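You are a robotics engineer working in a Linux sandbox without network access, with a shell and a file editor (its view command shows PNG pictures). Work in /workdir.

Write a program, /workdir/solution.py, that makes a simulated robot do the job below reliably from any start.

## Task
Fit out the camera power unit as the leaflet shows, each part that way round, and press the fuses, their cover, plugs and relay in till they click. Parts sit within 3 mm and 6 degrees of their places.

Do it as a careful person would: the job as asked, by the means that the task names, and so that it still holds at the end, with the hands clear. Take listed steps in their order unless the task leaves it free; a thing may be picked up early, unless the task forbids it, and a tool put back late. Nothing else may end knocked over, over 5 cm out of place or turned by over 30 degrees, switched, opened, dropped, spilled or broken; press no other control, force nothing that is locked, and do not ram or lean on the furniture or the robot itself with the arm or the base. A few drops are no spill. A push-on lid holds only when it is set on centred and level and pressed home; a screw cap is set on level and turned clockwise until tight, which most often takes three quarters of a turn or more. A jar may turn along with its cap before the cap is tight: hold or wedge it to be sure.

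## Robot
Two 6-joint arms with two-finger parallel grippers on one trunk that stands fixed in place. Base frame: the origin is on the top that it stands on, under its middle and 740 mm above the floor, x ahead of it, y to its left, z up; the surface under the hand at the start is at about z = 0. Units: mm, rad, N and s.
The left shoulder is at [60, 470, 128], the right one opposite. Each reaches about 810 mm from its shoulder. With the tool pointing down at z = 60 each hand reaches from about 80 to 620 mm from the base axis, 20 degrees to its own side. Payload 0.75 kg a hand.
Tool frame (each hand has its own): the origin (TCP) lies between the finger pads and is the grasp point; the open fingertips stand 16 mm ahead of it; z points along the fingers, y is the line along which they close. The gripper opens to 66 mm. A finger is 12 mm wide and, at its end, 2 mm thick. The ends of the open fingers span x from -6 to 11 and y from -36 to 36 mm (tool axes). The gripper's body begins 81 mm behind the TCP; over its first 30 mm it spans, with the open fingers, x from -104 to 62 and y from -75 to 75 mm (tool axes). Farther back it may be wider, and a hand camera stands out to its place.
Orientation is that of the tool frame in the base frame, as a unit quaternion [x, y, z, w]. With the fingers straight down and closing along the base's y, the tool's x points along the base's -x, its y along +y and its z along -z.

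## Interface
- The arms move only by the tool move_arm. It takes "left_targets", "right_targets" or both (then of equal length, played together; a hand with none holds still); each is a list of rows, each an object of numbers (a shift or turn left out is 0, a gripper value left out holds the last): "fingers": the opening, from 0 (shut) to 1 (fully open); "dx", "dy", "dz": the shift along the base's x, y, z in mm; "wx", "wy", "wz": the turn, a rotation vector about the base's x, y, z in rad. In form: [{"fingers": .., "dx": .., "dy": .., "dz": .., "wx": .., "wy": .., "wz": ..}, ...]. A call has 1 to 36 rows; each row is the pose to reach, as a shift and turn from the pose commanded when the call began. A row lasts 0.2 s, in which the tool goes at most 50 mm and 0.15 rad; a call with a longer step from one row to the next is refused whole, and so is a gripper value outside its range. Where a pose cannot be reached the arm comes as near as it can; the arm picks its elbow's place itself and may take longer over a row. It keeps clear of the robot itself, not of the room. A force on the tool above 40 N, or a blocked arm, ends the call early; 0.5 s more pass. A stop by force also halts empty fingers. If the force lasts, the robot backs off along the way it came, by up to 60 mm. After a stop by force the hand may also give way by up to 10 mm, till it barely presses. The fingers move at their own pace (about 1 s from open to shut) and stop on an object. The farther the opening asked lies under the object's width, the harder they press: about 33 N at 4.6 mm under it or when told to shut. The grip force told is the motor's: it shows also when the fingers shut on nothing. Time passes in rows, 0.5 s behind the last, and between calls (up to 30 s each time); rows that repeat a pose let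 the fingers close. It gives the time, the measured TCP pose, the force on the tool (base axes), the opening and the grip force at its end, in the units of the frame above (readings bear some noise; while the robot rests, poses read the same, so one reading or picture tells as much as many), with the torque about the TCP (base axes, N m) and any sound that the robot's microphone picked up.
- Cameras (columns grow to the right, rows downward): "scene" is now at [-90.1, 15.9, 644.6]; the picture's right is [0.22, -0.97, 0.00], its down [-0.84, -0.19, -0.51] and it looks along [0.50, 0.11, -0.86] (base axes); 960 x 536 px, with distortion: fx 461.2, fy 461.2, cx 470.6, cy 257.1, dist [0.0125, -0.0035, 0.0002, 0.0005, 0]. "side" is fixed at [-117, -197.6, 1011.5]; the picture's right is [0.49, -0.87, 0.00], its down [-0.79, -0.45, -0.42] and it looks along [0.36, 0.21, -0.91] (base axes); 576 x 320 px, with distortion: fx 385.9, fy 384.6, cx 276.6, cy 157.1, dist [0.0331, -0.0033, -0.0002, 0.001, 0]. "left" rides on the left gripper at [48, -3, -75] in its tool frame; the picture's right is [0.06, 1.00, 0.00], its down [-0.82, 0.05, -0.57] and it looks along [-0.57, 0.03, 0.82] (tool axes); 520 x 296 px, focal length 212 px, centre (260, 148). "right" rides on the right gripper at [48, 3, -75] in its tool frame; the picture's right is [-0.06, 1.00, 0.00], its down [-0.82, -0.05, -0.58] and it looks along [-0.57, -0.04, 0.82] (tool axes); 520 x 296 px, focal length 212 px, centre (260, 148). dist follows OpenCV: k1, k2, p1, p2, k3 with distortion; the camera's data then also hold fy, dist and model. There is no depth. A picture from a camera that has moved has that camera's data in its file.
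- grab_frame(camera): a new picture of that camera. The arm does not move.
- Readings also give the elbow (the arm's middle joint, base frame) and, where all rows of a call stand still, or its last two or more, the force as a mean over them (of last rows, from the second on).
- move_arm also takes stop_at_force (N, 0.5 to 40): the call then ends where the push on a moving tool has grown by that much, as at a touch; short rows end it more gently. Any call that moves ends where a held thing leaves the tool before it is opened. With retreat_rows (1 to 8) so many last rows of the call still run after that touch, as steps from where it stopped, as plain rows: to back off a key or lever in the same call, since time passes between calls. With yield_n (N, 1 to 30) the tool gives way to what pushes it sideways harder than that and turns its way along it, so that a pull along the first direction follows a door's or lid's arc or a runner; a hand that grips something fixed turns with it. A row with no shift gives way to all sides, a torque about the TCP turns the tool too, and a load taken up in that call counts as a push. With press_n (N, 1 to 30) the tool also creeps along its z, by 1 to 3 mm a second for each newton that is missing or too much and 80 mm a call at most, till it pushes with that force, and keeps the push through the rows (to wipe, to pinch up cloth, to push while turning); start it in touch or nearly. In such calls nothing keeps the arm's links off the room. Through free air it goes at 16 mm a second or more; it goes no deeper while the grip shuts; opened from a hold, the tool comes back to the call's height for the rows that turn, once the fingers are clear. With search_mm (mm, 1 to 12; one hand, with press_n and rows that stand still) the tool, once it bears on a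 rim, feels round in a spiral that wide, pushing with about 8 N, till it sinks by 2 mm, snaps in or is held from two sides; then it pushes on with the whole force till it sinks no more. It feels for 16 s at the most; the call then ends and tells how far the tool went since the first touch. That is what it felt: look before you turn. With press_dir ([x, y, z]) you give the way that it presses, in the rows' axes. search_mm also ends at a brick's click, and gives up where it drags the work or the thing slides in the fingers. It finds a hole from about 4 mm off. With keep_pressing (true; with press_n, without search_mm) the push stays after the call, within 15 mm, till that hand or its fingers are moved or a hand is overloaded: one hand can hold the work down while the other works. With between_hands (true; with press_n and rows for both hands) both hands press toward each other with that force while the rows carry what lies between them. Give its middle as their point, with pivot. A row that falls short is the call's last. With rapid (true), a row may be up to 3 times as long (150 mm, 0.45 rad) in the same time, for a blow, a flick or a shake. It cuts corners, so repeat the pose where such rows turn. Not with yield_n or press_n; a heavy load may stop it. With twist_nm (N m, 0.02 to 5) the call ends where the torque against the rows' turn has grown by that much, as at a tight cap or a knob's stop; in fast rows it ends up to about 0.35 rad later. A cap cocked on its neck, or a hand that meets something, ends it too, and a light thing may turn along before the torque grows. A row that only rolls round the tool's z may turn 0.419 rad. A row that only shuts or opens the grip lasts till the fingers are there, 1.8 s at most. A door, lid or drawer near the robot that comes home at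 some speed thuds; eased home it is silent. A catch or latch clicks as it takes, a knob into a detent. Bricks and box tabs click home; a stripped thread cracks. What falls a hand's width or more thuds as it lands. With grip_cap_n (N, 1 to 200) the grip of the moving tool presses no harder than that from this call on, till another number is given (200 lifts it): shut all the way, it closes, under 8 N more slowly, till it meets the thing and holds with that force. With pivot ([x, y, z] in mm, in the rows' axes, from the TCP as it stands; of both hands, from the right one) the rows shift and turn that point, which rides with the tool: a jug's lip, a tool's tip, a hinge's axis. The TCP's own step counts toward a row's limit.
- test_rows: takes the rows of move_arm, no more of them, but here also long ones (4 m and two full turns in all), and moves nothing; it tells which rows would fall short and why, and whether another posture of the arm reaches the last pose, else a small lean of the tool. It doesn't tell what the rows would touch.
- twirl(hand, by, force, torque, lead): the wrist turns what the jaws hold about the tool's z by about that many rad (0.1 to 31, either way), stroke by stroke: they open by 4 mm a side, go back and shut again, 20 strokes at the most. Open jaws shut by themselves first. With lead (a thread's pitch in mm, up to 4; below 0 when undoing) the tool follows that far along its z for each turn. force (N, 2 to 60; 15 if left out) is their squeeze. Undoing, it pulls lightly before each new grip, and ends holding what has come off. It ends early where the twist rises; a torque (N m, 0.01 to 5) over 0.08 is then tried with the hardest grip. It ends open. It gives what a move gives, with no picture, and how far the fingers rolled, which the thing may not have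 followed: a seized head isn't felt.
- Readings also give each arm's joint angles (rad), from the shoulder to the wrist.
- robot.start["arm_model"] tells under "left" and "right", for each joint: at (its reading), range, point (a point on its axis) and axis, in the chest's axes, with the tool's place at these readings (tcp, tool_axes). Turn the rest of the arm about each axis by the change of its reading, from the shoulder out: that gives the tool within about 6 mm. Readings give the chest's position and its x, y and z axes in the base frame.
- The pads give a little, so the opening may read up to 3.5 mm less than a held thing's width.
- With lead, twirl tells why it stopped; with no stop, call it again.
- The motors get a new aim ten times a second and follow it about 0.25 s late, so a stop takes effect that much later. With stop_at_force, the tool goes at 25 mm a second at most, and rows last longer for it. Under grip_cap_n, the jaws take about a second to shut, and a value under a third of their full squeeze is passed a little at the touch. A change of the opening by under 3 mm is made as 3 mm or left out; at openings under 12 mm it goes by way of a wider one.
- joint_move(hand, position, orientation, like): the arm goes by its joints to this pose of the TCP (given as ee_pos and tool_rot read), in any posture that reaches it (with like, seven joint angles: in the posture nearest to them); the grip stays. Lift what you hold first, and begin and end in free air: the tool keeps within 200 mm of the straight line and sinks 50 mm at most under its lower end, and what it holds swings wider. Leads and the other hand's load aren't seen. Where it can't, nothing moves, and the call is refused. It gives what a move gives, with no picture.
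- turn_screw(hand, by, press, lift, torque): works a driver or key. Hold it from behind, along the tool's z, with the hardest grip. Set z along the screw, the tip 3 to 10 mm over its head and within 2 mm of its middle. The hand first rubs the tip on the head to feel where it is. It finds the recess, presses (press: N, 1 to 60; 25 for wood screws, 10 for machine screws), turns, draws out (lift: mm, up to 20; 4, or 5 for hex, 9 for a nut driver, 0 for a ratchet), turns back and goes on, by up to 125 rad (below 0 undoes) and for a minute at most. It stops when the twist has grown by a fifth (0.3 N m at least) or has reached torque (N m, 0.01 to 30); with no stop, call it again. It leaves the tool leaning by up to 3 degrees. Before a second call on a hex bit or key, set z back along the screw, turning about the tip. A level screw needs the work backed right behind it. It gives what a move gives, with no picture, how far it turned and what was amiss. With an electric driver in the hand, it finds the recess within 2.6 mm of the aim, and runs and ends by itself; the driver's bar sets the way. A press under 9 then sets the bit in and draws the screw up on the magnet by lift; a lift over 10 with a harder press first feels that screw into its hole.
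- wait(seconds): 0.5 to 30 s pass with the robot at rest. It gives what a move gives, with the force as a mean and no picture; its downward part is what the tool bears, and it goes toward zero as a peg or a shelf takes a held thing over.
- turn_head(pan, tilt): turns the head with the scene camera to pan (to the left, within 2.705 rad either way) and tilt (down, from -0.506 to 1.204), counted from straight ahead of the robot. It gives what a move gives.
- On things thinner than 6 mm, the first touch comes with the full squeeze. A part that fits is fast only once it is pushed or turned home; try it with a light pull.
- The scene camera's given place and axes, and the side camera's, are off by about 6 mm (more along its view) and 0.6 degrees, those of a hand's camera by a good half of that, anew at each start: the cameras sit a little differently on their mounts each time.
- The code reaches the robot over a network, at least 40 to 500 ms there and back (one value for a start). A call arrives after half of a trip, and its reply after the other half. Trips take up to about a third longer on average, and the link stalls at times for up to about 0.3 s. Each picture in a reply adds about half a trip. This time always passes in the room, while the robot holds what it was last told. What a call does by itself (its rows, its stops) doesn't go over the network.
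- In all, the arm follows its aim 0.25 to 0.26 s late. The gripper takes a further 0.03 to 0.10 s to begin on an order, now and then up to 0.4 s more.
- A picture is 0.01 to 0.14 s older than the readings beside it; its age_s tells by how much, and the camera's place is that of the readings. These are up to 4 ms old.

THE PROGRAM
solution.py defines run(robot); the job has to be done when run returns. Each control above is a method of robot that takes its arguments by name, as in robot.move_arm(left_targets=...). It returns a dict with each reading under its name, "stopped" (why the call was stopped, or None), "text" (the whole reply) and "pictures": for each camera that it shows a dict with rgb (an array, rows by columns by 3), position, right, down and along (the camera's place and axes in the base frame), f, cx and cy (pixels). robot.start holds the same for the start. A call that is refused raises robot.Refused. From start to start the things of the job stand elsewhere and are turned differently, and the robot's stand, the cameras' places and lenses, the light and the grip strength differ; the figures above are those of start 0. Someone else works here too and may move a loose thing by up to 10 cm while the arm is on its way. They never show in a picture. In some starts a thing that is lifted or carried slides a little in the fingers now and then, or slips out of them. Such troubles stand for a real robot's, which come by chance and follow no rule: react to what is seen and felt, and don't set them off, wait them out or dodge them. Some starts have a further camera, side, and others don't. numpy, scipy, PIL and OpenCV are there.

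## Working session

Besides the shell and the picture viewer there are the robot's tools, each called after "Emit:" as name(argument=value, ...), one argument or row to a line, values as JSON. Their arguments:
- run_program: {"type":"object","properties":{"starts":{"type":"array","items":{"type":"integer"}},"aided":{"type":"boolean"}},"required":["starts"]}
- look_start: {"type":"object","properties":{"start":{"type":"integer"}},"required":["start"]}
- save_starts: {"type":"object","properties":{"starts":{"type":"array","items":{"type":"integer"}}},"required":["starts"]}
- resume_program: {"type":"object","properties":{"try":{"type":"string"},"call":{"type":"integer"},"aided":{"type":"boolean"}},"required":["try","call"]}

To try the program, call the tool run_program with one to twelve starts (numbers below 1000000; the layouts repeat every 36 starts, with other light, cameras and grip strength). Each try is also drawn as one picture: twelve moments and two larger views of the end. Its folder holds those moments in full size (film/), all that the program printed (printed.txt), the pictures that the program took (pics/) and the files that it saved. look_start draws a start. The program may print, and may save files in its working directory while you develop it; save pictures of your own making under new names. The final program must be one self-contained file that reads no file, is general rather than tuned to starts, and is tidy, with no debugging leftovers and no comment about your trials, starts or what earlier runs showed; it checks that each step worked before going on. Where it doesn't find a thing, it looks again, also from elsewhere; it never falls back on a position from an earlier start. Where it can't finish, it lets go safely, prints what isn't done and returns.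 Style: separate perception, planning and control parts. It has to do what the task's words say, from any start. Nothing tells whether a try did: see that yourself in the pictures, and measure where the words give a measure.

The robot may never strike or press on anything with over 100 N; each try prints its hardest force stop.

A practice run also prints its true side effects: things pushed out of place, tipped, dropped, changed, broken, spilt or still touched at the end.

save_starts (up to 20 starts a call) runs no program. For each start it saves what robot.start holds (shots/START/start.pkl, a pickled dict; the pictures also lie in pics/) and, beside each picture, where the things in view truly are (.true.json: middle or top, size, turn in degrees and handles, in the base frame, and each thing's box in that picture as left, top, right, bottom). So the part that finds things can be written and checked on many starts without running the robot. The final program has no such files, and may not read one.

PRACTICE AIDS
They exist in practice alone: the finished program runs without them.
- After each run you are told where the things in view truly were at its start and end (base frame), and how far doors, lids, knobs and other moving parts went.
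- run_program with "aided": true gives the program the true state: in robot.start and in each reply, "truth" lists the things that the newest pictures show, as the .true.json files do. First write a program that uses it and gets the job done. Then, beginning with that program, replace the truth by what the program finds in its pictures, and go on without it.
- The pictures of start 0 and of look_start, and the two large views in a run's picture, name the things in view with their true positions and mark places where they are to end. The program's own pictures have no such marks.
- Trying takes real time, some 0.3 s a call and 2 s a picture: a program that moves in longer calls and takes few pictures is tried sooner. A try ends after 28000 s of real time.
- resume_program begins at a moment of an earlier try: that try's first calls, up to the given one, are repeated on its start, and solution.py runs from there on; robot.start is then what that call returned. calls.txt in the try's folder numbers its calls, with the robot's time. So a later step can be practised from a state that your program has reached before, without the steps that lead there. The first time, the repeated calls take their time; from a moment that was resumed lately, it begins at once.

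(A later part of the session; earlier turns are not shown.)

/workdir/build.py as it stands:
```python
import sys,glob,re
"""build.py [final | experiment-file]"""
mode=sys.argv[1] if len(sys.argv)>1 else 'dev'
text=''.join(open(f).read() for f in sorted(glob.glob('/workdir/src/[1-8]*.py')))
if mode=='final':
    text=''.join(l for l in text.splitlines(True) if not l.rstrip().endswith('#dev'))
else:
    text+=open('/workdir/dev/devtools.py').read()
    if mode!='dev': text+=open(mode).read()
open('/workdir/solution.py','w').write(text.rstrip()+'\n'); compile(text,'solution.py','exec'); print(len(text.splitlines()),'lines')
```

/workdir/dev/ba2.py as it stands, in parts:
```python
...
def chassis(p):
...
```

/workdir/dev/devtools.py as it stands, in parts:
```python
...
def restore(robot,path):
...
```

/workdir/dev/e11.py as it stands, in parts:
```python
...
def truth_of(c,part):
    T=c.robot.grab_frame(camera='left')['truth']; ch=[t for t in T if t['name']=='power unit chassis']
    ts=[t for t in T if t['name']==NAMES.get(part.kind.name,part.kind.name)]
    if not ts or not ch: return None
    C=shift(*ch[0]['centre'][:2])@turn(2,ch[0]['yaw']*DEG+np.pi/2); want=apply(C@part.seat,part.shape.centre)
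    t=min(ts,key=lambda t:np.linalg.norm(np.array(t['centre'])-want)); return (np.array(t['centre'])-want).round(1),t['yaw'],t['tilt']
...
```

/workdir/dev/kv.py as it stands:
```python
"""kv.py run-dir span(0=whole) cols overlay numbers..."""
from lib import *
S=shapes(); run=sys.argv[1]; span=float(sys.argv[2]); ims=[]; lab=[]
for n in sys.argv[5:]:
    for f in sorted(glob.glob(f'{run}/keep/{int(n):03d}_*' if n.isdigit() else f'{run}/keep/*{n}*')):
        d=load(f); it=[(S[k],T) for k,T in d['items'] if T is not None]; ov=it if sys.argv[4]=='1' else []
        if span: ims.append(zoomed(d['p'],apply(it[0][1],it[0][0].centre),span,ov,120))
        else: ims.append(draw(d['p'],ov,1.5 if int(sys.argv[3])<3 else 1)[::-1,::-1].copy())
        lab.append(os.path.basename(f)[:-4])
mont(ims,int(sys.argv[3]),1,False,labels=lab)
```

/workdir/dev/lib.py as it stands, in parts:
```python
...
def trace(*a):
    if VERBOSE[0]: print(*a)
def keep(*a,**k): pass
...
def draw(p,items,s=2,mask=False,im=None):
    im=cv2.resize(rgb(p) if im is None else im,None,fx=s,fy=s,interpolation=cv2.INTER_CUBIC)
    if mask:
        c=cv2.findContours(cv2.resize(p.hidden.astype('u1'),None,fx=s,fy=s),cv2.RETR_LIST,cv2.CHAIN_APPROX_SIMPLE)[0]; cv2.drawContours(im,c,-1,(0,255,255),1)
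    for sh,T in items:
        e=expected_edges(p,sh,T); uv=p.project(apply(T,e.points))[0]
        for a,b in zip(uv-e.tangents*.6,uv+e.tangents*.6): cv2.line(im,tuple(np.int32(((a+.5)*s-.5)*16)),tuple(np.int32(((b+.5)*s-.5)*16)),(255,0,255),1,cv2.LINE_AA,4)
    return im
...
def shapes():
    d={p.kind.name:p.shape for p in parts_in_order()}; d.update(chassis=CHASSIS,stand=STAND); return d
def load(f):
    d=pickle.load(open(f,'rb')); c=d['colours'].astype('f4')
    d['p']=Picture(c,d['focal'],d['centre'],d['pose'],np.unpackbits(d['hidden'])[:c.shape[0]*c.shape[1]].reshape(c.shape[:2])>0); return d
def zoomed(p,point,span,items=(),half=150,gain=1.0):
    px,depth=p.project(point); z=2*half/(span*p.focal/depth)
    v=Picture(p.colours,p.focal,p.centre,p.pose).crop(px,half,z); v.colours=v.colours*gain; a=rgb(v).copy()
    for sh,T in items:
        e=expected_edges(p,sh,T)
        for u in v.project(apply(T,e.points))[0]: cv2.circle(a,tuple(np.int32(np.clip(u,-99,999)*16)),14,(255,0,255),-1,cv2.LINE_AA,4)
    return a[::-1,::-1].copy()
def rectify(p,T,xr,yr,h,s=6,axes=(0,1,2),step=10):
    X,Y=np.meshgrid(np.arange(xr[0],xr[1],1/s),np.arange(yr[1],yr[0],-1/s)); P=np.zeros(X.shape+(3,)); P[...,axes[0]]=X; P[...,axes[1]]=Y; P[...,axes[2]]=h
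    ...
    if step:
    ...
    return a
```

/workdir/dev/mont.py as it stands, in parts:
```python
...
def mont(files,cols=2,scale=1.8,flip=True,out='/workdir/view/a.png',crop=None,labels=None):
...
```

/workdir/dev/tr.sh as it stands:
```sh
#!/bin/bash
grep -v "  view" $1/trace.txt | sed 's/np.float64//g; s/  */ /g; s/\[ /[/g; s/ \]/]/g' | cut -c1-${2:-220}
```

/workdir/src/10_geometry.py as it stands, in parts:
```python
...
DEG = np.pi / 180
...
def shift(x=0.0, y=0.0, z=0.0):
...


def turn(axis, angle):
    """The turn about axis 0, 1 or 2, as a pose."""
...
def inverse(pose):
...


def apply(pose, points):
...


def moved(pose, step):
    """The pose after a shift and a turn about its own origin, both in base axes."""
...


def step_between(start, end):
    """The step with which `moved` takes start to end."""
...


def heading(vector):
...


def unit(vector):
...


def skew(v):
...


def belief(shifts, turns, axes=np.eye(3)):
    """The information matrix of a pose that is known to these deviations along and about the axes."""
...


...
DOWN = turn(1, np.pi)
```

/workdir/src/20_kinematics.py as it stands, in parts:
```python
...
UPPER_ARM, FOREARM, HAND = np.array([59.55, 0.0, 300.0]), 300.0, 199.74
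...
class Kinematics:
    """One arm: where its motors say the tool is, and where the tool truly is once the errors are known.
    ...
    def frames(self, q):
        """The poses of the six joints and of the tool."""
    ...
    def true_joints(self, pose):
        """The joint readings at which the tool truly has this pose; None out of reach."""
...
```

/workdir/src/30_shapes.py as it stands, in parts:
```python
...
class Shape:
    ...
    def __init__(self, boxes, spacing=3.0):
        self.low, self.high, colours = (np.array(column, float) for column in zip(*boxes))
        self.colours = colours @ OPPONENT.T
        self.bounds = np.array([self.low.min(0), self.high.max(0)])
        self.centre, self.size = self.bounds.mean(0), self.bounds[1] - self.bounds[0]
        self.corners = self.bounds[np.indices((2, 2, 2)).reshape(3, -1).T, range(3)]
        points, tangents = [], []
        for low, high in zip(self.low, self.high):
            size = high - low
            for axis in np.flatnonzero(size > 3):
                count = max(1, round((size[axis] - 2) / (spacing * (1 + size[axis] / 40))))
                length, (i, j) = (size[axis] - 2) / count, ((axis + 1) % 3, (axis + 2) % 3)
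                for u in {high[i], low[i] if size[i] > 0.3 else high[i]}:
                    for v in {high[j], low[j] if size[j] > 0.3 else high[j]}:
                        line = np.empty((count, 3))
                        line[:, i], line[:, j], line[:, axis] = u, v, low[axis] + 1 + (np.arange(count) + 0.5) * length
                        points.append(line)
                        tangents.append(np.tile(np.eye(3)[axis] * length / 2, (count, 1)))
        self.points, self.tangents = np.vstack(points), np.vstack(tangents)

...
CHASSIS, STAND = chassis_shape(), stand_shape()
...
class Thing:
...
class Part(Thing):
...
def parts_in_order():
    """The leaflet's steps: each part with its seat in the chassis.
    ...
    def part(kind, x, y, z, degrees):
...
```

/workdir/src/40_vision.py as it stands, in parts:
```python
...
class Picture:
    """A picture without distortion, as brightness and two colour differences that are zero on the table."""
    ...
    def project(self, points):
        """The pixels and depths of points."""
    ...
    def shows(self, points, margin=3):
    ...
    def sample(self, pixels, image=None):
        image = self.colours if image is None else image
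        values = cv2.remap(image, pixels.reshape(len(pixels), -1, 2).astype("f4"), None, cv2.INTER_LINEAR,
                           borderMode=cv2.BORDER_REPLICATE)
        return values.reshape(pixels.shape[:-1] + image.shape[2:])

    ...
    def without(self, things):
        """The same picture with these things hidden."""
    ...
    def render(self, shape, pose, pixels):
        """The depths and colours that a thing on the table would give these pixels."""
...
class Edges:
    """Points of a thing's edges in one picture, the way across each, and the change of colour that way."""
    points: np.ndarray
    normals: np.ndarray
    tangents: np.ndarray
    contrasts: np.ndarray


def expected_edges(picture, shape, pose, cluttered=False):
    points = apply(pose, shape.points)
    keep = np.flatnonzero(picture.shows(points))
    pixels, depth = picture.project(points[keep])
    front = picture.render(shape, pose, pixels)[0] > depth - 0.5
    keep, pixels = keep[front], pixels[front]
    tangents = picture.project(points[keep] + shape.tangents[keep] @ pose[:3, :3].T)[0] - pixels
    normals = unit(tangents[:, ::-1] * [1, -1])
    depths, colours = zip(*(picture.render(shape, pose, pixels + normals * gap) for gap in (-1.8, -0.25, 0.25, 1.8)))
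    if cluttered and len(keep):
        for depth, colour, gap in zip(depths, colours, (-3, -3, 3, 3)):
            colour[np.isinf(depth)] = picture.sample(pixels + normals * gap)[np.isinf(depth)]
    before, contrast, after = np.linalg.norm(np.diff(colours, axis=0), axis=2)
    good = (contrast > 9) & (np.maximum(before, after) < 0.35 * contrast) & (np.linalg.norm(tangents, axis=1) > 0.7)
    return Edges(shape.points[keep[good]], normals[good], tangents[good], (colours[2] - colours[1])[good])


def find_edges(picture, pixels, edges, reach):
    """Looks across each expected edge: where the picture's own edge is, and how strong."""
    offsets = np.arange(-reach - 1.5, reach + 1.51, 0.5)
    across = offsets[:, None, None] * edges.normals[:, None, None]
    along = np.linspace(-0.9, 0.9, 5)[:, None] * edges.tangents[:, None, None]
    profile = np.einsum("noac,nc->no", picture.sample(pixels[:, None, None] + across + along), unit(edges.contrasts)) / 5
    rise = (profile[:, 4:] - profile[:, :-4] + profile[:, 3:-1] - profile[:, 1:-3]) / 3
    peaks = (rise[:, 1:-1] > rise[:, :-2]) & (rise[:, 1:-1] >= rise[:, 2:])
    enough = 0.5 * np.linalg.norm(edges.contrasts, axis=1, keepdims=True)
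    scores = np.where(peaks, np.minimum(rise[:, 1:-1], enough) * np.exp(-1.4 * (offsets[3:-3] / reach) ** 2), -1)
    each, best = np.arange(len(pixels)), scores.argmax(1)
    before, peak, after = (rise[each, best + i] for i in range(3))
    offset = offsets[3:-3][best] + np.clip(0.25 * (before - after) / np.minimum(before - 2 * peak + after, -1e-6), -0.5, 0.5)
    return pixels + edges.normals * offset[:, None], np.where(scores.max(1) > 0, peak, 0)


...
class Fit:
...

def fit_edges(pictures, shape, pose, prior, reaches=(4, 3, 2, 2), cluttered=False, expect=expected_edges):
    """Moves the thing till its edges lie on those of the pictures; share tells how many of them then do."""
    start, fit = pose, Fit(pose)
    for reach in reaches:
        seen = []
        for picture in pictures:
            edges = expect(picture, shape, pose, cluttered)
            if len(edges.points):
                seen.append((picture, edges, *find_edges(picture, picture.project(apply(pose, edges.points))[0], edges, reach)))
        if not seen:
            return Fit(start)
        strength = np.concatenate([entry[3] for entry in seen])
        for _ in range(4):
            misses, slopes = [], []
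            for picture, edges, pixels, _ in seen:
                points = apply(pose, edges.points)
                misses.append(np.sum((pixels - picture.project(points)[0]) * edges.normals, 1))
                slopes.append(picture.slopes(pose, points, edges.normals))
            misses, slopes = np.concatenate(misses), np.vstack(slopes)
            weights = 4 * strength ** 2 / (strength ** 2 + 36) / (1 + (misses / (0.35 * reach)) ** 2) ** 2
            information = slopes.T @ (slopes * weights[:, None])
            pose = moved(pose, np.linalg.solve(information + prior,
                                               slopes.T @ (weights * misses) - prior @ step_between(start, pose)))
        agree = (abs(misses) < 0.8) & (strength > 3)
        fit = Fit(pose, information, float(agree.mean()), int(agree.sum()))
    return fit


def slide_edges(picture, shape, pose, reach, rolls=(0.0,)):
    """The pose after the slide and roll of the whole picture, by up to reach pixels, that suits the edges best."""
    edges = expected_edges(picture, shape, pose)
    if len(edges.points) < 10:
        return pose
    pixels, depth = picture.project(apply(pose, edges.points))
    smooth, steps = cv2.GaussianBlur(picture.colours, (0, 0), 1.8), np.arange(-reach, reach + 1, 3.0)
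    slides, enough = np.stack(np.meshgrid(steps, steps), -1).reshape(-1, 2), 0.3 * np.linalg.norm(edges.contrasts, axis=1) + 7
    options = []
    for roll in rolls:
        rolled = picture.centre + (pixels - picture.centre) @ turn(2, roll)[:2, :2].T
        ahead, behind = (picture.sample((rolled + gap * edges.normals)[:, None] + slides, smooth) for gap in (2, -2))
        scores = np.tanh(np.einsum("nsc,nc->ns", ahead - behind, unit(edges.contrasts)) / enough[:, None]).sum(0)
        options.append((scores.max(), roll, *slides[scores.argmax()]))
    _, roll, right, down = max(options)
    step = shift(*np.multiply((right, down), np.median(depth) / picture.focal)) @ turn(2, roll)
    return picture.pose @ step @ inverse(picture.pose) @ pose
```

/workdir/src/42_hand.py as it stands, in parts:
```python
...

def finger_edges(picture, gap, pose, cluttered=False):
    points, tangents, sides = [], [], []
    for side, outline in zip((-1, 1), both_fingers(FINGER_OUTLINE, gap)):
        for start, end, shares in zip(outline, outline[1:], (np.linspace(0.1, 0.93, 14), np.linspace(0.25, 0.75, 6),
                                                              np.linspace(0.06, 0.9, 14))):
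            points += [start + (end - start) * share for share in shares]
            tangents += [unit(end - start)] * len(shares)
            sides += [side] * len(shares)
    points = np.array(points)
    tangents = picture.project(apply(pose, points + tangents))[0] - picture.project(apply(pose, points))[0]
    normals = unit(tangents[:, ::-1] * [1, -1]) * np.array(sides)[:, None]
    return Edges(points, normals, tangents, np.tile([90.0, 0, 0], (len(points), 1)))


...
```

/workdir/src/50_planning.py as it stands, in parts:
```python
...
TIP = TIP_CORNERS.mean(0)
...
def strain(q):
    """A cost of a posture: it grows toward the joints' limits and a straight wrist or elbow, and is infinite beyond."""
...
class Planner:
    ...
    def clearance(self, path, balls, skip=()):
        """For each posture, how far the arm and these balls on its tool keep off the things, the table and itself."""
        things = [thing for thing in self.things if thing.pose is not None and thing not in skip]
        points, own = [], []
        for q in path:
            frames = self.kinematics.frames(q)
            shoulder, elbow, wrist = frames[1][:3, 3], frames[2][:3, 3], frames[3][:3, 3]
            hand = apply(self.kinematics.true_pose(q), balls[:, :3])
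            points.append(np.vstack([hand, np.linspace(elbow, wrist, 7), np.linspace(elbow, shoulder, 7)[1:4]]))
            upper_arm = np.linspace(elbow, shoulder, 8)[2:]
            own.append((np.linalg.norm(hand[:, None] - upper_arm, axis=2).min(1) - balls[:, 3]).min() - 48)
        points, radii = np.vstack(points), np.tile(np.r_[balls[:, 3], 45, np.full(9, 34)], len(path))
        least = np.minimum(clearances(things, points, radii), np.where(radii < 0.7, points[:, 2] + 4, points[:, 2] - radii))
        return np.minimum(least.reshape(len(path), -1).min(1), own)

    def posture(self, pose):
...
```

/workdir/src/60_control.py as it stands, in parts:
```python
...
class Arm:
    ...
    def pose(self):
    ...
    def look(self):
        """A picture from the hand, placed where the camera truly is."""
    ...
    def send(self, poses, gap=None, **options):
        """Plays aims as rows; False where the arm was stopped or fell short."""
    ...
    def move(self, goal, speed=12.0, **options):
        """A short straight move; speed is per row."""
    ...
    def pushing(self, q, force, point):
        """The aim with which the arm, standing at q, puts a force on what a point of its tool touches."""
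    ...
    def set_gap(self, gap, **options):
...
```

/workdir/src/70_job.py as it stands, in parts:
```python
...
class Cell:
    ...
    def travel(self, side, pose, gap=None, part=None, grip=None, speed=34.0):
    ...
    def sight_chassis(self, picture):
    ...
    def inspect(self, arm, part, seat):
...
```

```bash
cd /workdir && dev/tr.sh runs/015_start0 170 | grep -B4 -A5 "pop" | cut -c1-150; sed -n 322,334p runs/015_start0/calls.txt | cut -c1-200; dev/tr.sh runs/015_start3 150 | grep -A26 "CHECK.*released pink" | cut -c1-150
```

```text
 409 30 push 11 [-0.06 0.09 1.88 -0.1 0.09 -0.03] [-5.1 5.7 21.2] (array([0. , 0. , -0.1]), -89.0, 1)
 409 31 held 14.4 1.0 8 [-0.2 -0. 0.55 0. 0.34 -0.01]
 410 31 chassis 0.93 95 [0.21 0.23 0.57 -0.04 -0.28 0.1]
 410 31 off seat [-0.6 -0.05 0.67 -0.03 0.98 -0.08] (array([0. , 0. , -0.1]), -89.0, 1)
 411 31 TEXT heard: pop
 413 31 chassis 0.9 65 [0.23 0.19 0.52 -0.15 -0.19 0.13]
 413 31 inspect 0.57 13 [-0.13 0.18 2.01 -0.03 0.81 0.62]
 414 31 RESULT plug True (array([0. , 0. , 0.9]), -89.0, 0)
 414 31 CHECKPOINT 333 released plug
 419 31 located relay left [(0.81), (0.71), (0.71), (0.48), (0.1)] 0.89 79 [167.17 23.99 13.54] [-1. 0. -0.02] was [167. 27. 14.]
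322 621.5 s move_arm
323 621.7 s grab_frame
324 623.3 s move_arm
325 623.5 s grab_frame
326 623.8 s grab_frame
327 624.0 s grab_frame
328 625.2 s move_arm
329 626.3 s move_arm
330 628.8 s move_arm
331 629.7 s joint_move
332 629.9 s grab_frame
333 630.2 s grab_frame
334 633.7 s move_arm
 231 22 CHECKPOINT 182 released pink fuse
 237 23 located fuse cover left [(0.36), (0.34), (0.18), (0.0), (0.0)] 0.48 47 [339.77 421.13 12.44] [-0. -0.01 1.] was [335. 417. 14.]
 237 23 pick fuse cover left cost 0.0 gap 48.0 depth 14.0 [-0.01 -0. -1.]
 241 23 above 0.0 0 [0.04 -0.04 0.01 0. -0. -0.] -0.01
 243 23 down [0.3 -0.12 -0.64 -0. -0.07 -0.15] [-1. 0.4 4.7]
 244 23 shut 0.0 17.1 [-0.22 0.14 -1.73 -0.02 -0.06 -0.16]
 245 23 held 0.0 0.0 0 [-0.11 -0.02 -0.33 -0.02 -0.23 -0.01]
 252 23 CHECKPOINT 198 hover fuse cover
 253 23 held 0.0 0.3 3 [-0.01 0. 0.05 0. 1.45 0.16]
 253 23 chassis 0.79 107 [-0.05 0.07 -0.04 -0.03 0.13 0.04]
 253 24 off seat [1.11 -1.68 21.59 -1.58 -0.41 0.05] (array([32. , 350. , -10.5]), -15.0, 0)
 255 24 held 0.0 0.44 4 [0.03 0.11 0.11 0.1 0.71 0.19]
 255 24 chassis 0.78 94 [-0.08 -0.09 -0.2 0.16 0.16 -0.]
 255 24 off seat [-1.18 0.36 13.51 0.53 0.14 0.1] (array([32. , 350. , -10.5]), -15.0, 0)
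 258 24 step 0.1 [-0.74 0.98 -0.63 0.33 0.11 -0.09] [-6.2 9.2 2.8] (array([32. , 350. , -10.5]), -15.0, 0)
 260 24 push 3 [-0.22 0.09 -0.86 0. -0.05 -0.11] [8.6 -11.6 11.7] (array([32. , 350. , -10.5]), -15.0, 0)
 261 24 push 7 [-0.27 0.01 -0.98 -0.16 -0.04 -0.12] [8.8 -11.4 14.3] (array([32. , 350. , -10.5]), -15.0, 0)
 262 24 push 11 [-0.37 0. -0.98 -0.16 -0.04 -0.12] [4.9 -8.4 15.3] (array([32. , 350. , -10.5]), -15.0, 0)
 265 24 push 15 [-0.33 -0.06 -1.08 -0.24 -0.13 0.04] [8.8 -12.1 21.5] (array([32. , 350. , -10.5]), -15.0, 0)
 267 24 push 19 [-0.33 -0.06 -1.08 -0.24 -0.13 0.04] [6. -10.9 23.6] (array([32. , 350. , -10.5]), -15.0, 0)
 268 24 push 23 [-0.29 -0.01 -1.13 -0.08 -0.3 0.04] [4.4 -9.6 24.8] (array([32. , 350. , -10.5]), -15.0, 0)
 268 24 held 0.0 0.22 2 [-0. 0.24 1.46 0.21 -0.99 0.23]
 268 24 chassis 0.72 89 [-0.3 -0.24 -0.18 -0.1 0.09 -0.02]
 269 24 off seat [-0.39 -0.19 -2.33 1.8 -0.27 0.05] (array([32. , 350. , -10.5]), -15.0, 0)
 272 24 chassis 0.83 123 [-0.23 0.07 0.01 -0.05 0.16 0.]
 272 24 inspect 0.64 14 [0.39 -0.02 -5.44 2.91 0.63 0.4]
 272 24 RESULT fuse cover False (array([32. , 350. , -10.5]), -15.0, 0)
```

```bash
cd /workdir && ls runs/015_start0/keep | grep -E "held|inspect|down" | tr '\n' ' '; dev/tr.sh runs/015_start0 170 | grep -E "pick|held|down|shut|above" | head -24 | cut -d' ' -f4- 
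```

```text
024_down_purple_fuse.pkl 025_held_purple_fuse.pkl 029_down_purple_fuse.pkl 030_held_purple_fuse.pkl 031_held_purple_fuse.pkl 032_held_purple_fuse.pkl 033_held_purple_fuse.pkl 034_inspect_purple_fuse.pkl 038_down_pink_fuse.pkl 039_held_pink_fuse.pkl 040_held_pink_fuse.pkl 041_held_pink_fuse.pkl 042_held_pink_fuse.pkl 043_inspect_pink_fuse.pkl 047_down_fuse_cover.pkl 048_held_fuse_cover.pkl 049_held_fuse_cover.pkl 050_held_fuse_cover.pkl 051_held_fuse_cover.pkl 052_inspect_fuse_cover.pkl 056_down_plug.pkl 057_held_plug.pkl 061_down_plug.pkl 062_held_plug.pkl 063_held_plug.pkl 064_held_plug.pkl 065_held_plug.pkl 066_inspect_plug.pkl 070_down_plug.pkl 071_held_plug.pkl 075_down_plug.pkl 076_held_plug.pkl 077_held_plug.pkl 078_held_plug.pkl 079_held_plug.pkl 080_inspect_plug.pkl 084_down_relay.pkl 085_held_relay.pkl 089_down_relay.pkl 090_held_relay.pkl 091_held_relay.pkl 092_held_relay.pkl 093_held_relay.pkl 094_inspect_relay.pkl pick purple fuse right cost 0.8 gap 33.0 depth 4.7 [-0.03 0.01 -1.]
above 0.93 26 [-0.1 -0.22 -0.4 0.03 -0.01 -0.1] 0.72
down [-0.56 -0.98 0.71 0.06 -0.05 0.] [1.6 1.6 7.3]
shut 17.9 32.9 [-0.07 -0.47 0.31 0.17 -0.09 -0.1]
held 17.9 0.69 22 [-0.42 0.05 1.1 -0.03 -1.08 0.02]
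pick purple fuse left cost 1.14 gap 27.0 depth 4.7 [0.8 -0. -0.6]
above 0.81 25 [1.77 0.4 -0.65 -0.09 0.02 0.1] 0.7
down [0.18 -1.23 2.06 -0.6 -0.01 0.18] [0.2 -2.8 5.7]
shut 17.7 33.0 [0.11 -1.3 1.66 -0.65 -0.12 0.03]
held 17.7 0.94 16 [-1.31 -0. 1.45 -0.03 0.74 0.07]
held 17.7 0.83 15 [0.18 0. -1.93 0.04 -1.24 -0.09]
held 17.7 0.83 15 [-0.13 0. -1.9 0.04 -1.99 -0.09]
held 17.7 0.95 18 [-0.24 -0.03 -0.8 -0.04 -1.61 0.06]
pick pink fuse left cost 1.48 gap 33.0 depth 4.7 [-0.66 -0.14 -0.74]
above 0.78 25 [-0.27 -0.11 0.6 0.27 0.04 0.7] 0.48
down [-0.51 0.3 0.43 0.24 -0.2 0.09] [2.3 -4.5 7.3]
shut 17.9 32.4 [-0.61 1.18 -0.08 0.43 0.03 -0.01]
held 17.9 0.86 18 [-0.8 0.02 0.62 0.19 -1.55 -0.38]
held 17.9 0.75 15 [2.66 0.1 -0.99 0.08 1.89 -0.04]
held 17.9 0.89 17 [2.31 0.13 -0.23 0.07 1.9 0.02]
held 17.7 0.63 12 [-0.62 0. 1.75 0.01 1.1 -0.01]
pick fuse cover left cost 0.0 gap 48.0 depth 14.0 [0.01 0. -1.]
above 0.96 22 [-0.26 0.21 0.15 0.1 -0.08 -0.12] 0.64
down [0.5 -0.55 0.77 -0.24 0.05 0.11] [1.1 -1.2 8.9]
```

```bash
cd /workdir && python3 dev/kv.py runs/015_start0 48 5 1 29 30 31 32 33 38 39 40 41 42 61 62 63 64 65
```

```text
(no output)
```

View /workdir/view/a.png

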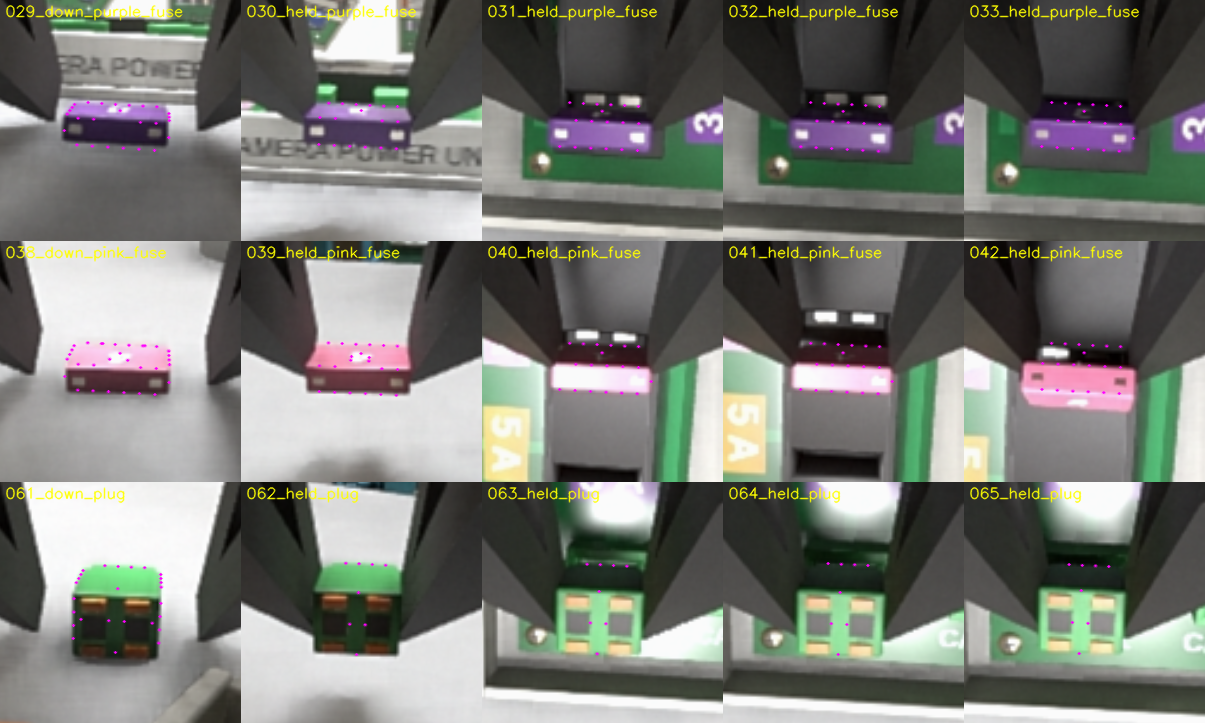

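```bash
cd /workdir && cat > dev/q1.py <<'E'
from lib import *
st=pickle.load(open('runs/015_start0/keep/state_164.pkl','rb')); k=Kinematics('left'); k.errors=st['arms']['left']['errors']; k.mount=st['arms']['left']['mount']
for n in (44,45,46,47):
    f=glob.glob(f'runs/015_start0/keep/{n:03d}_*')[0]; d=load(f); T=d['pose']@inverse(k.mount); q=k.true_joints(T); fr=k.frames(q)
    sh,el,wr=fr[1][:3,3],fr[2][:3,3],fr[3][:3,3]
    print(f[-24:],q,'elbow',el.round(),'wrist',wr.round(),'tcp',T[:3,3].round(),'toolx',T[:3,0],'toolz',T[:3,2])
E
python3 dev/q1.py; ls runs/015_start0/film; grep -n "leant" runs/015_start0/trace.txt; sed -n 165,174p runs/015_start0/calls.txt
```

```text
/044_look_fuse_cover.pkl [ 0.69 -0.42  2.31  0.23  1.22  1.63] elbow [  8. 513. 426.] wrist [227. 331. 330.] tcp [203. 287. 138.] toolx [-0.48 -0.84  0.26] toolz [-0.13 -0.22 -0.97]
/045_look_fuse_cover.pkl [ 0.61 -0.47  2.45 -0.05  1.21 -0.98] elbow [ -8. 517. 422.] wrist [218. 359. 304.] tcp [215. 365. 105.] toolx [0.01 1.   0.02] toolz [-0.03  0.02 -1.  ]
046_above_fuse_cover.pkl [ 0.83 -0.28  2.47 -0.07  0.94 -1.57] elbow [ 43. 488. 433.] wrist [208. 308. 259.] tcp [215. 308.  60.] toolx [0.74 0.67 0.02] toolz [ 0.02 -0.   -1.  ]
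/047_down_fuse_cover.pkl [ 0.83 -0.19  2.51 -0.06  0.82 -1.59] elbow [ 61. 469. 434.] wrist [210. 307. 230.] tcp [215. 308.  31.] toolx [0.74 0.67 0.01] toolz [ 0.01 -0.   -1.  ]
00_0s.png
01_17s.png
02_61s.png
03_91s.png
04_119s.png
05_151s.png
06_227s.png
07_287s.png
08_372s.png
09_464s.png
10_644s.png
11_726s.png
87: 228   18 TEXT the left upper arm leant on something, up to 28 N
88: 229   18 TEXT the left upper arm leant on something, up to 35 N
91: 232   19 TEXT the left upper arm leant on something, up to 37 N
165 341.8 s move_arm
166 342.0 s grab_frame
167 350.1 s move_arm
168 351.2 s move_arm
169 351.4 s grab_frame
170 355.2 s move_arm
171 355.4 s grab_frame
172 357.2 s move_arm
173 358.9 s move_arm
174 360.0 s move_arm
```

```bash
cd /workdir && python3 - <<'E'
p='src/50_planning.py'; s=open(p).read()
s=s.replace('''            points.append(np.vstack([hand, np.linspace(elbow, wrist, 7), np.linspace(elbow, shoulder, 7)[1:4]]))
''','''            bend = apply(frames[1], UPPER_ARM * [0, 0, 1])
            points.append(np.vstack([hand, np.linspace(elbow, wrist, 7), np.linspace(bend, shoulder, 6)[:3]]))
''').replace("np.r_[balls[:, 3], 45, np.full(9, 34)]","np.r_[balls[:, 3], 45, np.full(6, 34), 45, 38, 34]")
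open(p,'w').write(s)
E
sed '/^def insert2/,$d' dev/e11.py > dev/base2.py
cp dev/base2.py dev/e12.py; cat >> dev/e12.py <<'E'
def press2(c,part,seat,gap=8):
    arm,planner=c.arms['left'],c.planners['left']
    top=shift(z=part.shape.size[2]); tools=[top@turn(2,yaw)@DOWN@shift(*-TIP) for yaw in (0,np.pi)]
    tool=min(tools,key=lambda t:strain(planner.posture(c.chassis.pose@seat@t))+0.2*abs(planner.kinematics.true_joints(c.chassis.pose@seat@t)-arm.q).max())
    c.travel('left',shift(z=18)@c.chassis.pose@seat@tool,40)
    target=c.inspect(arm,part,seat); arm.set_gap(gap)
    for h in (12,8,4,1): arm.move(shift(z=h)@target@tool,4,free=h>5); trace('  at',h,step_between(target@tool,arm.pose)*D,arm.force,arm.gap,truth_of(c,part))
    q=arm.kinematics.true_joints(target@tool)
    for F in (4,8,12,16,20,24,28):
        aim=arm.pushing(q,np.array([0,0,-F],float),TIP); ok=arm.send([moved(arm.aim,step_between(arm.aim,aim)*s) for s in (.5,1,1,1)])
        trace('  push',F,step_between(target@tool,arm.pose)*D,arm.force,truth_of(c,part))
        if 'snap' in arm.heard or not ok: break
    p=arm.look(); keep('pressed',p,[('chassis',c.sight_chassis(p))])
    arm.move(shift(z=18)@target@tool,6,free=False); arm.set_gap(40); c.inspect(arm,part,seat); trace(truth_of(c,part))
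def run(robot):
    c,d=restore(robot,STATE); press2(c,c.parts[d['index']],d['seat'])
E
echo "STATE='/workdir/runs/015_start0/keep/state_117.pkl'" >> dev/e12.py; python3 build.py dev/e12.py
```

```text
1497 lines
```

Emit:
resume_program(
  try="runs/015_start0",
  call=117,
  aided=true,
)

```text
start 0: the program ran to its end; ended at 278 s after 20 calls; force stops 1, the hardest at 42 N; side effects: none; picture: runs/016_start0/film.png
truly, at the start (base frame, mm): supply module middle [58.0, 185.0, 17.0], turned -68.0 degrees; backup battery middle [425.0, 315.0, 26.0], turned 66.0 degrees; purple fuse middle [262.0, -303.0, 3.0], turned 141.0 degrees; pink fuse middle [158.0, -50.0, 3.0], turned -170.0 degrees; orange fuse middle [231.0, -50.0, 3.0], turned -62.0 degrees; red fuse middle [393.0, -111.0, 3.0], turned -25.0 degrees; output plug middle [449.0, 132.0, 6.0], turned 156.0 degrees; output plug middle [346.0, -159.0, 6.0], turned -103.0 degrees; output plug middle [451.0, 37.0, 6.0], turned -66.0 degrees; output plug middle [437.0, -194.0, 6.0], turned -71.0 degrees; blue relay middle [167.0, 27.0, 14.0], turned 30.0 degrees; fuse cover middle [216.0, 313.0, 14.0], turned -138.0 degrees; fuse stand middle [278.0, -145.0, 8.0], turned -90.0 degrees; power unit chassis middle [313.0, 100.0, 11.0], turned -90.0 degrees; leaflet middle [594.0, 185.0, 133.0], turned -85.0 degrees; sensor board middle [296.0, -376.0, 23.0], turned -90.0 degrees
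truly, at the end (base frame, mm): supply module middle [58.0, 185.0, 17.0], turned -68.0 degrees; backup battery middle [425.0, 315.0, 26.0], turned 66.0 degrees; purple fuse middle [297.0, 191.0, 22.0], turned -90.0 degrees; pink fuse middle [158.0, -50.0, 3.0], turned -170.0 degrees; orange fuse middle [231.0, -50.0, 3.0], turned -62.0 degrees; red fuse middle [393.0, -111.0, 3.0], turned -25.0 degrees; output plug middle [449.0, 132.0, 6.0], turned 156.0 degrees; output plug middle [346.0, -159.0, 6.0], turned -103.0 degrees; output plug middle [451.0, 37.0, 6.0], turned -66.0 degrees; output plug middle [437.0, -194.0, 6.0], turned -71.0 degrees; blue relay middle [167.0, 27.0, 14.0], turned 30.0 degrees; fuse cover middle [216.0, 313.0, 14.0], turned -138.0 degrees; power unit chassis middle [313.0, 100.0, 11.0], turned -90.0 degrees; power board middle [296.0, -464.0, 21.0], turned -90.0 degrees; diode ring middle [380.0, -464.0, 19.0], turned -90.0 degrees; sensor board middle [296.0, -376.0, 23.0], turned -90.0 degrees
```

```bash
cd /workdir && dev/tr.sh $(ls -d runs/016*) 150 | cut -d' ' -f4- | sed 's/array//g'
```

```text
TEXT taken
TEXT taken
chassis 0.78 231 [-0.15 0.36 -0.07 0.08 0.12 -0.03]
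inspect 0.77 24 [-0.14 -0.26 2.78 -0.75 0.37 -0.68]
at 12 [-0.23 -0.28 11.54 -0.21 0.16 -0.08] [0.6 -1.9 6.4] 7.4 (([0. , 0. , 2.9]), -90.0, 1)
at 8 [0.17 0.38 7.68 0.05 -0.09 -0.05] [1.4 -0.8 5.5] 7.4 (([0. , 0. , 2.9]), -90.0, 1)
at 4 [-0.45 -0.33 3.54 -0.19 0.46 -0.11] [0.2 -1. 7.4] 7.4 (([0. , 0. , 2.9]), -90.0, 1)
at 1 [-0.27 -0.9 3.41 -0.19 0.14 -0.11] [1. -1.9 11.8] 7.6 (([0. , 0. , 2.9]), -90.0, 1)
push 4 [-0.34 -0.49 1.72 -0.26 0.21 -0.17] [-0.3 -2.8 12.5] (([0. , 0. , 0.9]), -90.0, 1)
TEXT heard: snap
push 8 [-0.65 -0.37 -0.2 -0.09 0.21 0.32] [0.1 -0.2 11.9] (([0. , 0. , -0.1]), -90.0, 2)
chassis 0.8 145 [0.14 0.46 -0.06 0.11 0.02 -0.01]
chassis 0.78 236 [0.16 0.33 -0.26 0.09 0.12 -0.02]
inspect 0.61 19 [-0.49 0.23 -0.18 -1.06 0.59 -0.76]
(([0. , 0. , -0.1]), -90.0, 2)
```

```bash
cd /workdir && cat > dev/t4.py <<'E'
from lib import *
S=shapes(); O=pickle.load(open('dev/t3.pkl','rb')); ims=[];lab=[]
for o in O:
    if 'fuse' not in o['n']: continue
    c=o['o']['p']; p=Picture(c[0].astype('f4'),*c[1:])
    T=min(o['best'],key=lambda b:abs((heading(b[1][:3,2])/DEG-o['o']['yaw'])%360-180))[1]
    up=np.sign(T[2,0]); ims.append(rectify(p,T,(-15,15),(-7,26),1.2*up,4,(1,2,0),0)); lab.append('')
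print(len(ims)); mont(ims[:60],10,1,False,labels=lab[:60])
E
python3 dev/t4.py
```

```text
84
```

View /workdir/view/a.png

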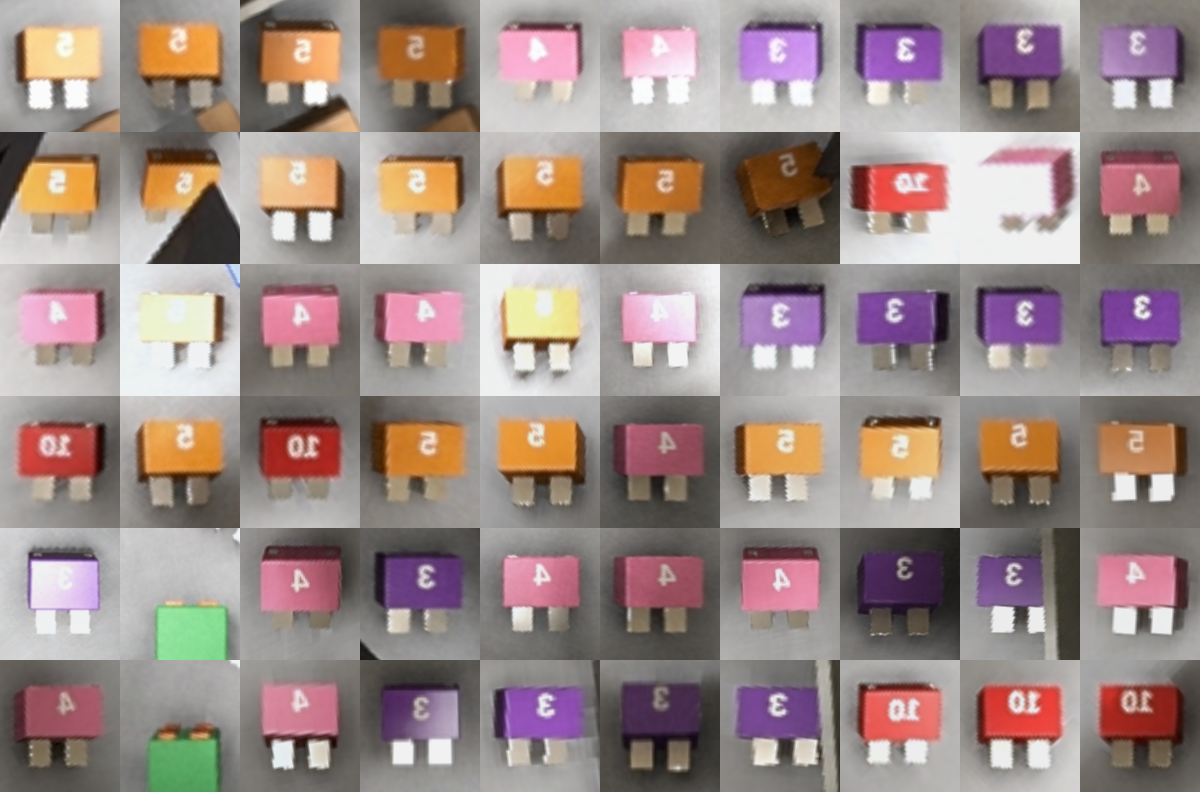

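```bash
cd /workdir && python3 - <<'E'
p='src/30_shapes.py'; s=open(p).read()
s=s.replace('''            for axis in np.flatnonzero(size > 3):
                count = max(1, round((size[axis] - 2) / (spacing * (1 + size[axis] / 40))))
                length, (i, j) = (size[axis] - 2) / count, ((axis + 1) % 3, (axis + 2) % 3)
''','''            for axis in np.flatnonzero(size > 0.8 * spacing):
                spare = min(1.0, size[axis] / 4)
                count = max(1, round((size[axis] - 2) / (spacing * (1 + size[axis] / 40))))
                length, (i, j) = (size[axis] - 2 * spare) / count, ((axis + 1) % 3, (axis + 2) % 3)
''').replace("low[axis] + 1 + (np.arange","low[axis] + spare + (np.arange")
open(p,'w').write(s)
p='src/40_vision.py'; s=open(p).read()
a=s.index('def expected_edges'); b=s.index('def find_edges')
s=s[:a]+'''def visible_edges(picture, shape, pose):
    """The edge points that the picture can show, with their pixels and what the drawing has across each."""
    points = apply(pose, shape.points)
    keep = np.flatnonzero(picture.shows(points))
    pixels, depth = picture.project(points[keep])
    tangents = picture.project(points[keep] + shape.tangents[keep] @ pose[:3, :3].T)[0] - pixels
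    front = (picture.render(shape, pose, pixels)[0] > depth - 0.5) & (np.linalg.norm(tangents, axis=1) > 0.4)
    pixels, tangents = pixels[front], tangents[front]
    normals = unit(tangents[:, ::-1] * [1, -1])
    drawn = [picture.render(shape, pose, pixels + normals * gap) for gap in (-1.8, -0.25, 0.25, 1.8)]
    return Edges(shape.points[keep[front]], normals, tangents, drawn[2][1] - drawn[1][1]), pixels, *zip(*drawn)


def lone(colours):
    """Where the drawing has a clear edge with no other close beside it."""
    before, contrast, after = np.linalg.norm(np.diff(colours, axis=0), axis=2)
    return (contrast > 9) & (np.maximum(before, after) < 0.35 * contrast)


def drawn_edges(picture, shape, pose):
    """The edges with the contrasts that the thing has on the table."""
    edges, _, _, colours = visible_edges(picture, shape, pose)
    return edges.only(lone(colours))


def edges_in_clutter(picture, shape, pose):
    """The edges with the contrasts that the thing has against what the picture shows behind it."""
    edges, pixels, depths, colours = visible_edges(picture, shape, pose)
    for depth, colour, gap in zip(depths, colours, (-3, -3, 3, 3)):
        colour[np.isinf(depth)] = picture.sample(pixels + edges.normals * gap)[np.isinf(depth)]
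    edges.contrasts = colours[2] - colours[1]
    return edges.only(lone(colours))


def edges_as_seen(picture, shape, pose):
    """All edges, each with the contrast that the picture has there: glare and bare metal turn any other round."""
    edges, pixels, depths, colours = visible_edges(picture, shape, pose)
    for depth, colour in zip(depths, colours):
        colour[np.isinf(depth)] = 300, 0, 0
    edges.contrasts = picture.sample(pixels + 1.2 * edges.normals) - picture.sample(pixels - 1.2 * edges.normals)
    return edges.only(lone(colours))


'''+s[b:]
s=s.replace('''    contrasts: np.ndarray

''','''    contrasts: np.ndarray

    def only(self, chosen):
        return Edges(self.points[chosen], self.normals[chosen], self.tangents[chosen], self.contrasts[chosen])

''',1)
s=s.replace("reaches=(4, 3, 2, 2), cluttered=False, expect=expected_edges)","reaches=(4, 3, 2, 2), expect=drawn_edges, anchor=None)").replace("expect(picture, shape, pose, cluttered)","expect(picture, shape, pose)")
s=s.replace("    start, fit = pose, Fit(pose)\n","    start, fit = pose if anchor is None else anchor, Fit(pose)\n").replace("return Fit(start)","return Fit(pose)")
s=s.replace("edges = expected_edges(picture, shape, pose)","edges = drawn_edges(picture, shape, pose)")
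s=s.replace('''        image = self.colours if image is None else image
''','''        image = self.colours if image is None else image
        if not len(pixels):
            return np.zeros(pixels.shape[:-1] + image.shape[2:])
''')
s+='''

def edge_evidence(picture, shape, pose):
    """For each of the thing's edge points, how clearly the picture has an edge that runs that way there: -1 to 1."""
    edges = edges_as_seen(picture, shape, pose)
    along = unit(edges.tangents)[:, None]
    pixels = picture.project(apply(pose, edges.points))[0][:, None] + np.array([[-0.7], [0.0], [0.7]]) * edges.tangents[:, None]
    across, beside = (np.sum((picture.sample(pixels + 0.8 * way) - picture.sample(pixels - 0.8 * way)) ** 2, axis=2).mean(1)
                      for way in (edges.normals[:, None], along))
    return (across - beside) / (across + beside + 60)
'''
open(p,'w').write(s)
p='src/42_hand.py'; s=open(p).read(); s=s.replace("def finger_edges(picture, gap, pose, cluttered=False)","def finger_edges(picture, gap, pose)"); open(p,'w').write(s)
E
sed -i 's/expected_edges/edges_as_seen/g' dev/lib.py
cat > dev/t5.py <<'E'
from lib import *
import re
S=shapes(); D=np.array([1,1,1,57,57,57]); data=[]
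for s in (0,3,4):
    run=f'runs/015_start{s}'; files=sorted(glob.glob(run+'/keep/*held*')); k=-1; st=None; lift=None
    for l in open(run+'/trace.txt'):
        if ' held ' in l and 'TEXT' not in l:
            k+=1
            if st is None: lift=files[k]
        m=re.search(r'CHECKPOINT (\d+) (hover|released)',l)
        if m: st=pickle.load(open(f'{run}/keep/state_{m[1]}.pkl','rb')) if m[2]=='hover' else None
        m=re.search(r'off seat .*array\(\[(.*?)\]\), (\S+), (\d+)',l)
        if m:
            t=np.array([float(x) for x in m[1].split(',')]); d=load(files[k])
            if abs(t[0])>10 or int(m[3])>10: continue
            parts=parts_in_order(); part=parts[st['index']]; hidden=[Thing(p.shape,q[0]) for p,q in zip(parts,st['parts']) if q[0] is not None and p is not part]+[Thing(part.shape,d['tool']@inverse(st['held']))]
            ch=fit_edges([d['p'].without(hidden)],CHASSIS,st['chassis'],belief(4,.01),(6,4,3,2,2)).pose
            if part.kind.name=='relay': t[2]+=0
            data.append(dict(f=files[k],lift=lift,name=part.kind.name,held=st['held'],true=apply(ch@st['seat'],part.shape.centre)+t,tilt=int(m[3])))
pickle.dump(data,open('dev/t5.pkl','wb')); print(len(data))
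E
python3 dev/t5.py
cat > dev/t6.py <<'E'
from lib import *
S=shapes(); data=pickle.load(open('dev/t5.pkl','rb'))
def about(sh,T,tool,sx,sz,sa):
    c=apply(T,(sh.low[0]+sh.high[0])/2); L=np.eye(6); L[:3,3:]=-skew(c-T[:3,3]); return L.T@belief([sx,.4,sz],[.01,sa,.01],tool[:3,:3])@L
def meth(p,tool,sh,held,sig,sa,mode):
    T=tool@inverse(held); pr=about(sh,T,tool,sig,sig,sa)
    if mode==0: return T
    f=fit_edges([p],sh,T,pr,(5,4,3,2),edges_in_clutter)
    if mode==2: f=fit_edges([p],sh,f.pose,pr,(2,2,1.5),edges_as_seen,T)
    return f.pose
for label,sig,sa,mode,lift in [('kin',1,1,0,0),('clutter',2.5,.06,1,0),('clutter tight',1,.02,1,0),('seen',2.5,.06,2,0),('seen tight',1,.02,2,0),('lift',2.5,.04,2,1),('lift tight',1,.02,2,1),('lift+',1,.02,2,2)]:
    E={}
    for o in data:
        d=load(o['f']); sh=S[o['name']]; held=o['held']
        if lift: l=load(o['lift']); held=inverse(meth(l['p'],l['tool'],sh,held,sig,sa,mode))@l['tool']
        T=meth(d['p'],d['tool'],sh,held,sig/(2 if lift else 1),sa,mode*(lift!=1))
        E.setdefault(o['name'].split()[-1],[]).append(apply(T,sh.centre)-o['true'])
    print('%14s'%label,*['| %s %d %s %s'%(k,len(v),np.mean(v,0).round(1),np.std(v,0).round(1)) for k,v in E.items()])
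E
python3 dev/t6.py
```

```text
35
           kin | fuse 17 [0.2 0.  0.1] [0.3 1.3 1.5] | cover 6 [-0.2 -0.3 -0.1] [0.3 0.2 0.4] | plug 9 [-0.2 -0.1 -0.3] [1.  0.4 0.9] | relay 3 [ 1.4  0.2 -1. ] [0.3 0.3 0.4]
       clutter | fuse 17 [0.1 0.  0.5] [0.3 1.  2.1] | cover 6 [-0.3  0.9 -1. ] [0.3 0.8 0.2] | plug 9 [-0.2 -0.   0.4] [0.6 0.4 0.5] | relay 3 [ 0.2  0.2 -0.4] [0.3 0.3 0.2]
 clutter tight | fuse 17 [ 0.2 -0.2  0.2] [0.3 0.9 1.8] | cover 6 [-0.3  0.3 -0.4] [0.3 0.2 0.6] | plug 9 [-0.3 -0.  -0.2] [0.9 0.4 0.8] | relay 3 [ 0.2  0.2 -0.5] [0.3 0.3 0.2]
          seen | fuse 17 [ 0.1 -0.   0. ] [0.3 0.9 1.7] | cover 6 [-0.3  0.4 -0.8] [0.3 0.6 0.3] | plug 9 [-0.2 -0.1  0.2] [0.5 0.4 0.7] | relay 3 [ 0.4  0.2 -0.9] [0.3 0.3 0.2]
    seen tight | fuse 17 [ 0.1 -0.2  0. ] [0.3 0.9 1.7] | cover 6 [-0.2  0.1 -0.4] [0.2 0.3 0.3] | plug 9 [-0.3 -0.1 -0.2] [0.9 0.4 0.8] | relay 3 [ 0.4  0.2 -1. ] [0.3 0.3 0.2]
          lift | fuse 17 [ 0.2  0.  -0.8] [0.3 1.2 1.7] | cover 6 [-0.1  1.3 -1. ] [0.3 0.8 0.8] | plug 9 [-0.3 -0.   0.8] [0.4 0.4 0.8] | relay 3 [ 0.6  0.1 -1.7] [0.3 0.3 0.4]
    lift tight | fuse 17 [ 0.2 -0.1 -0.2] [0.3 1.2 1.5] | cover 6 [-0.2  0.1 -0.4] [0.3 0.2 0.3] | plug 9 [-0.3  0.  -0. ] [0.3 0.4 0.5] | relay 3 [ 0.5  0.1 -1.7] [0.3 0.3 0.4]
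         lift+ | fuse 17 [ 0.2 -0.1 -0.1] [0.3 0.9 1.7] | cover 6 [-0.2  0.1 -0.5] [0.2 0.3 0.2] | plug 9 [-0.4 -0.   0. ] [0.4 0.4 0.6] | relay 3 [ 0.4  0.2 -1.2] [0.3 0.3 0.2]
```

```bash
cd /workdir && cat >> dev/t6.py <<'E'
ims=[];lab=[]
for o in data:
    if 'fuse' not in o['name'].split()[-1]: continue
    d=load(o['f']); sh=S[o['name']]; T0=d['tool']@inverse(o['held']); T=meth(d['p'],d['tool'],sh,o['held'],2.5,.06,2)
    e=apply(T,sh.centre)-o['true']; lab.append('%s %s t%d/%d'%(o['f'].split('/')[1][-1]+o['f'].split('/')[-1][:3],e.round(1)[1:],o['tilt'],np.arccos(T[2,2])/DEG))
    ims.append(zoomed(d['p'],apply(T,sh.centre),36,[(sh,T)],120))
mont(ims,6,1,False,labels=lab)
E
python3 dev/t6.py >/dev/null
```

```text
(no output)
```

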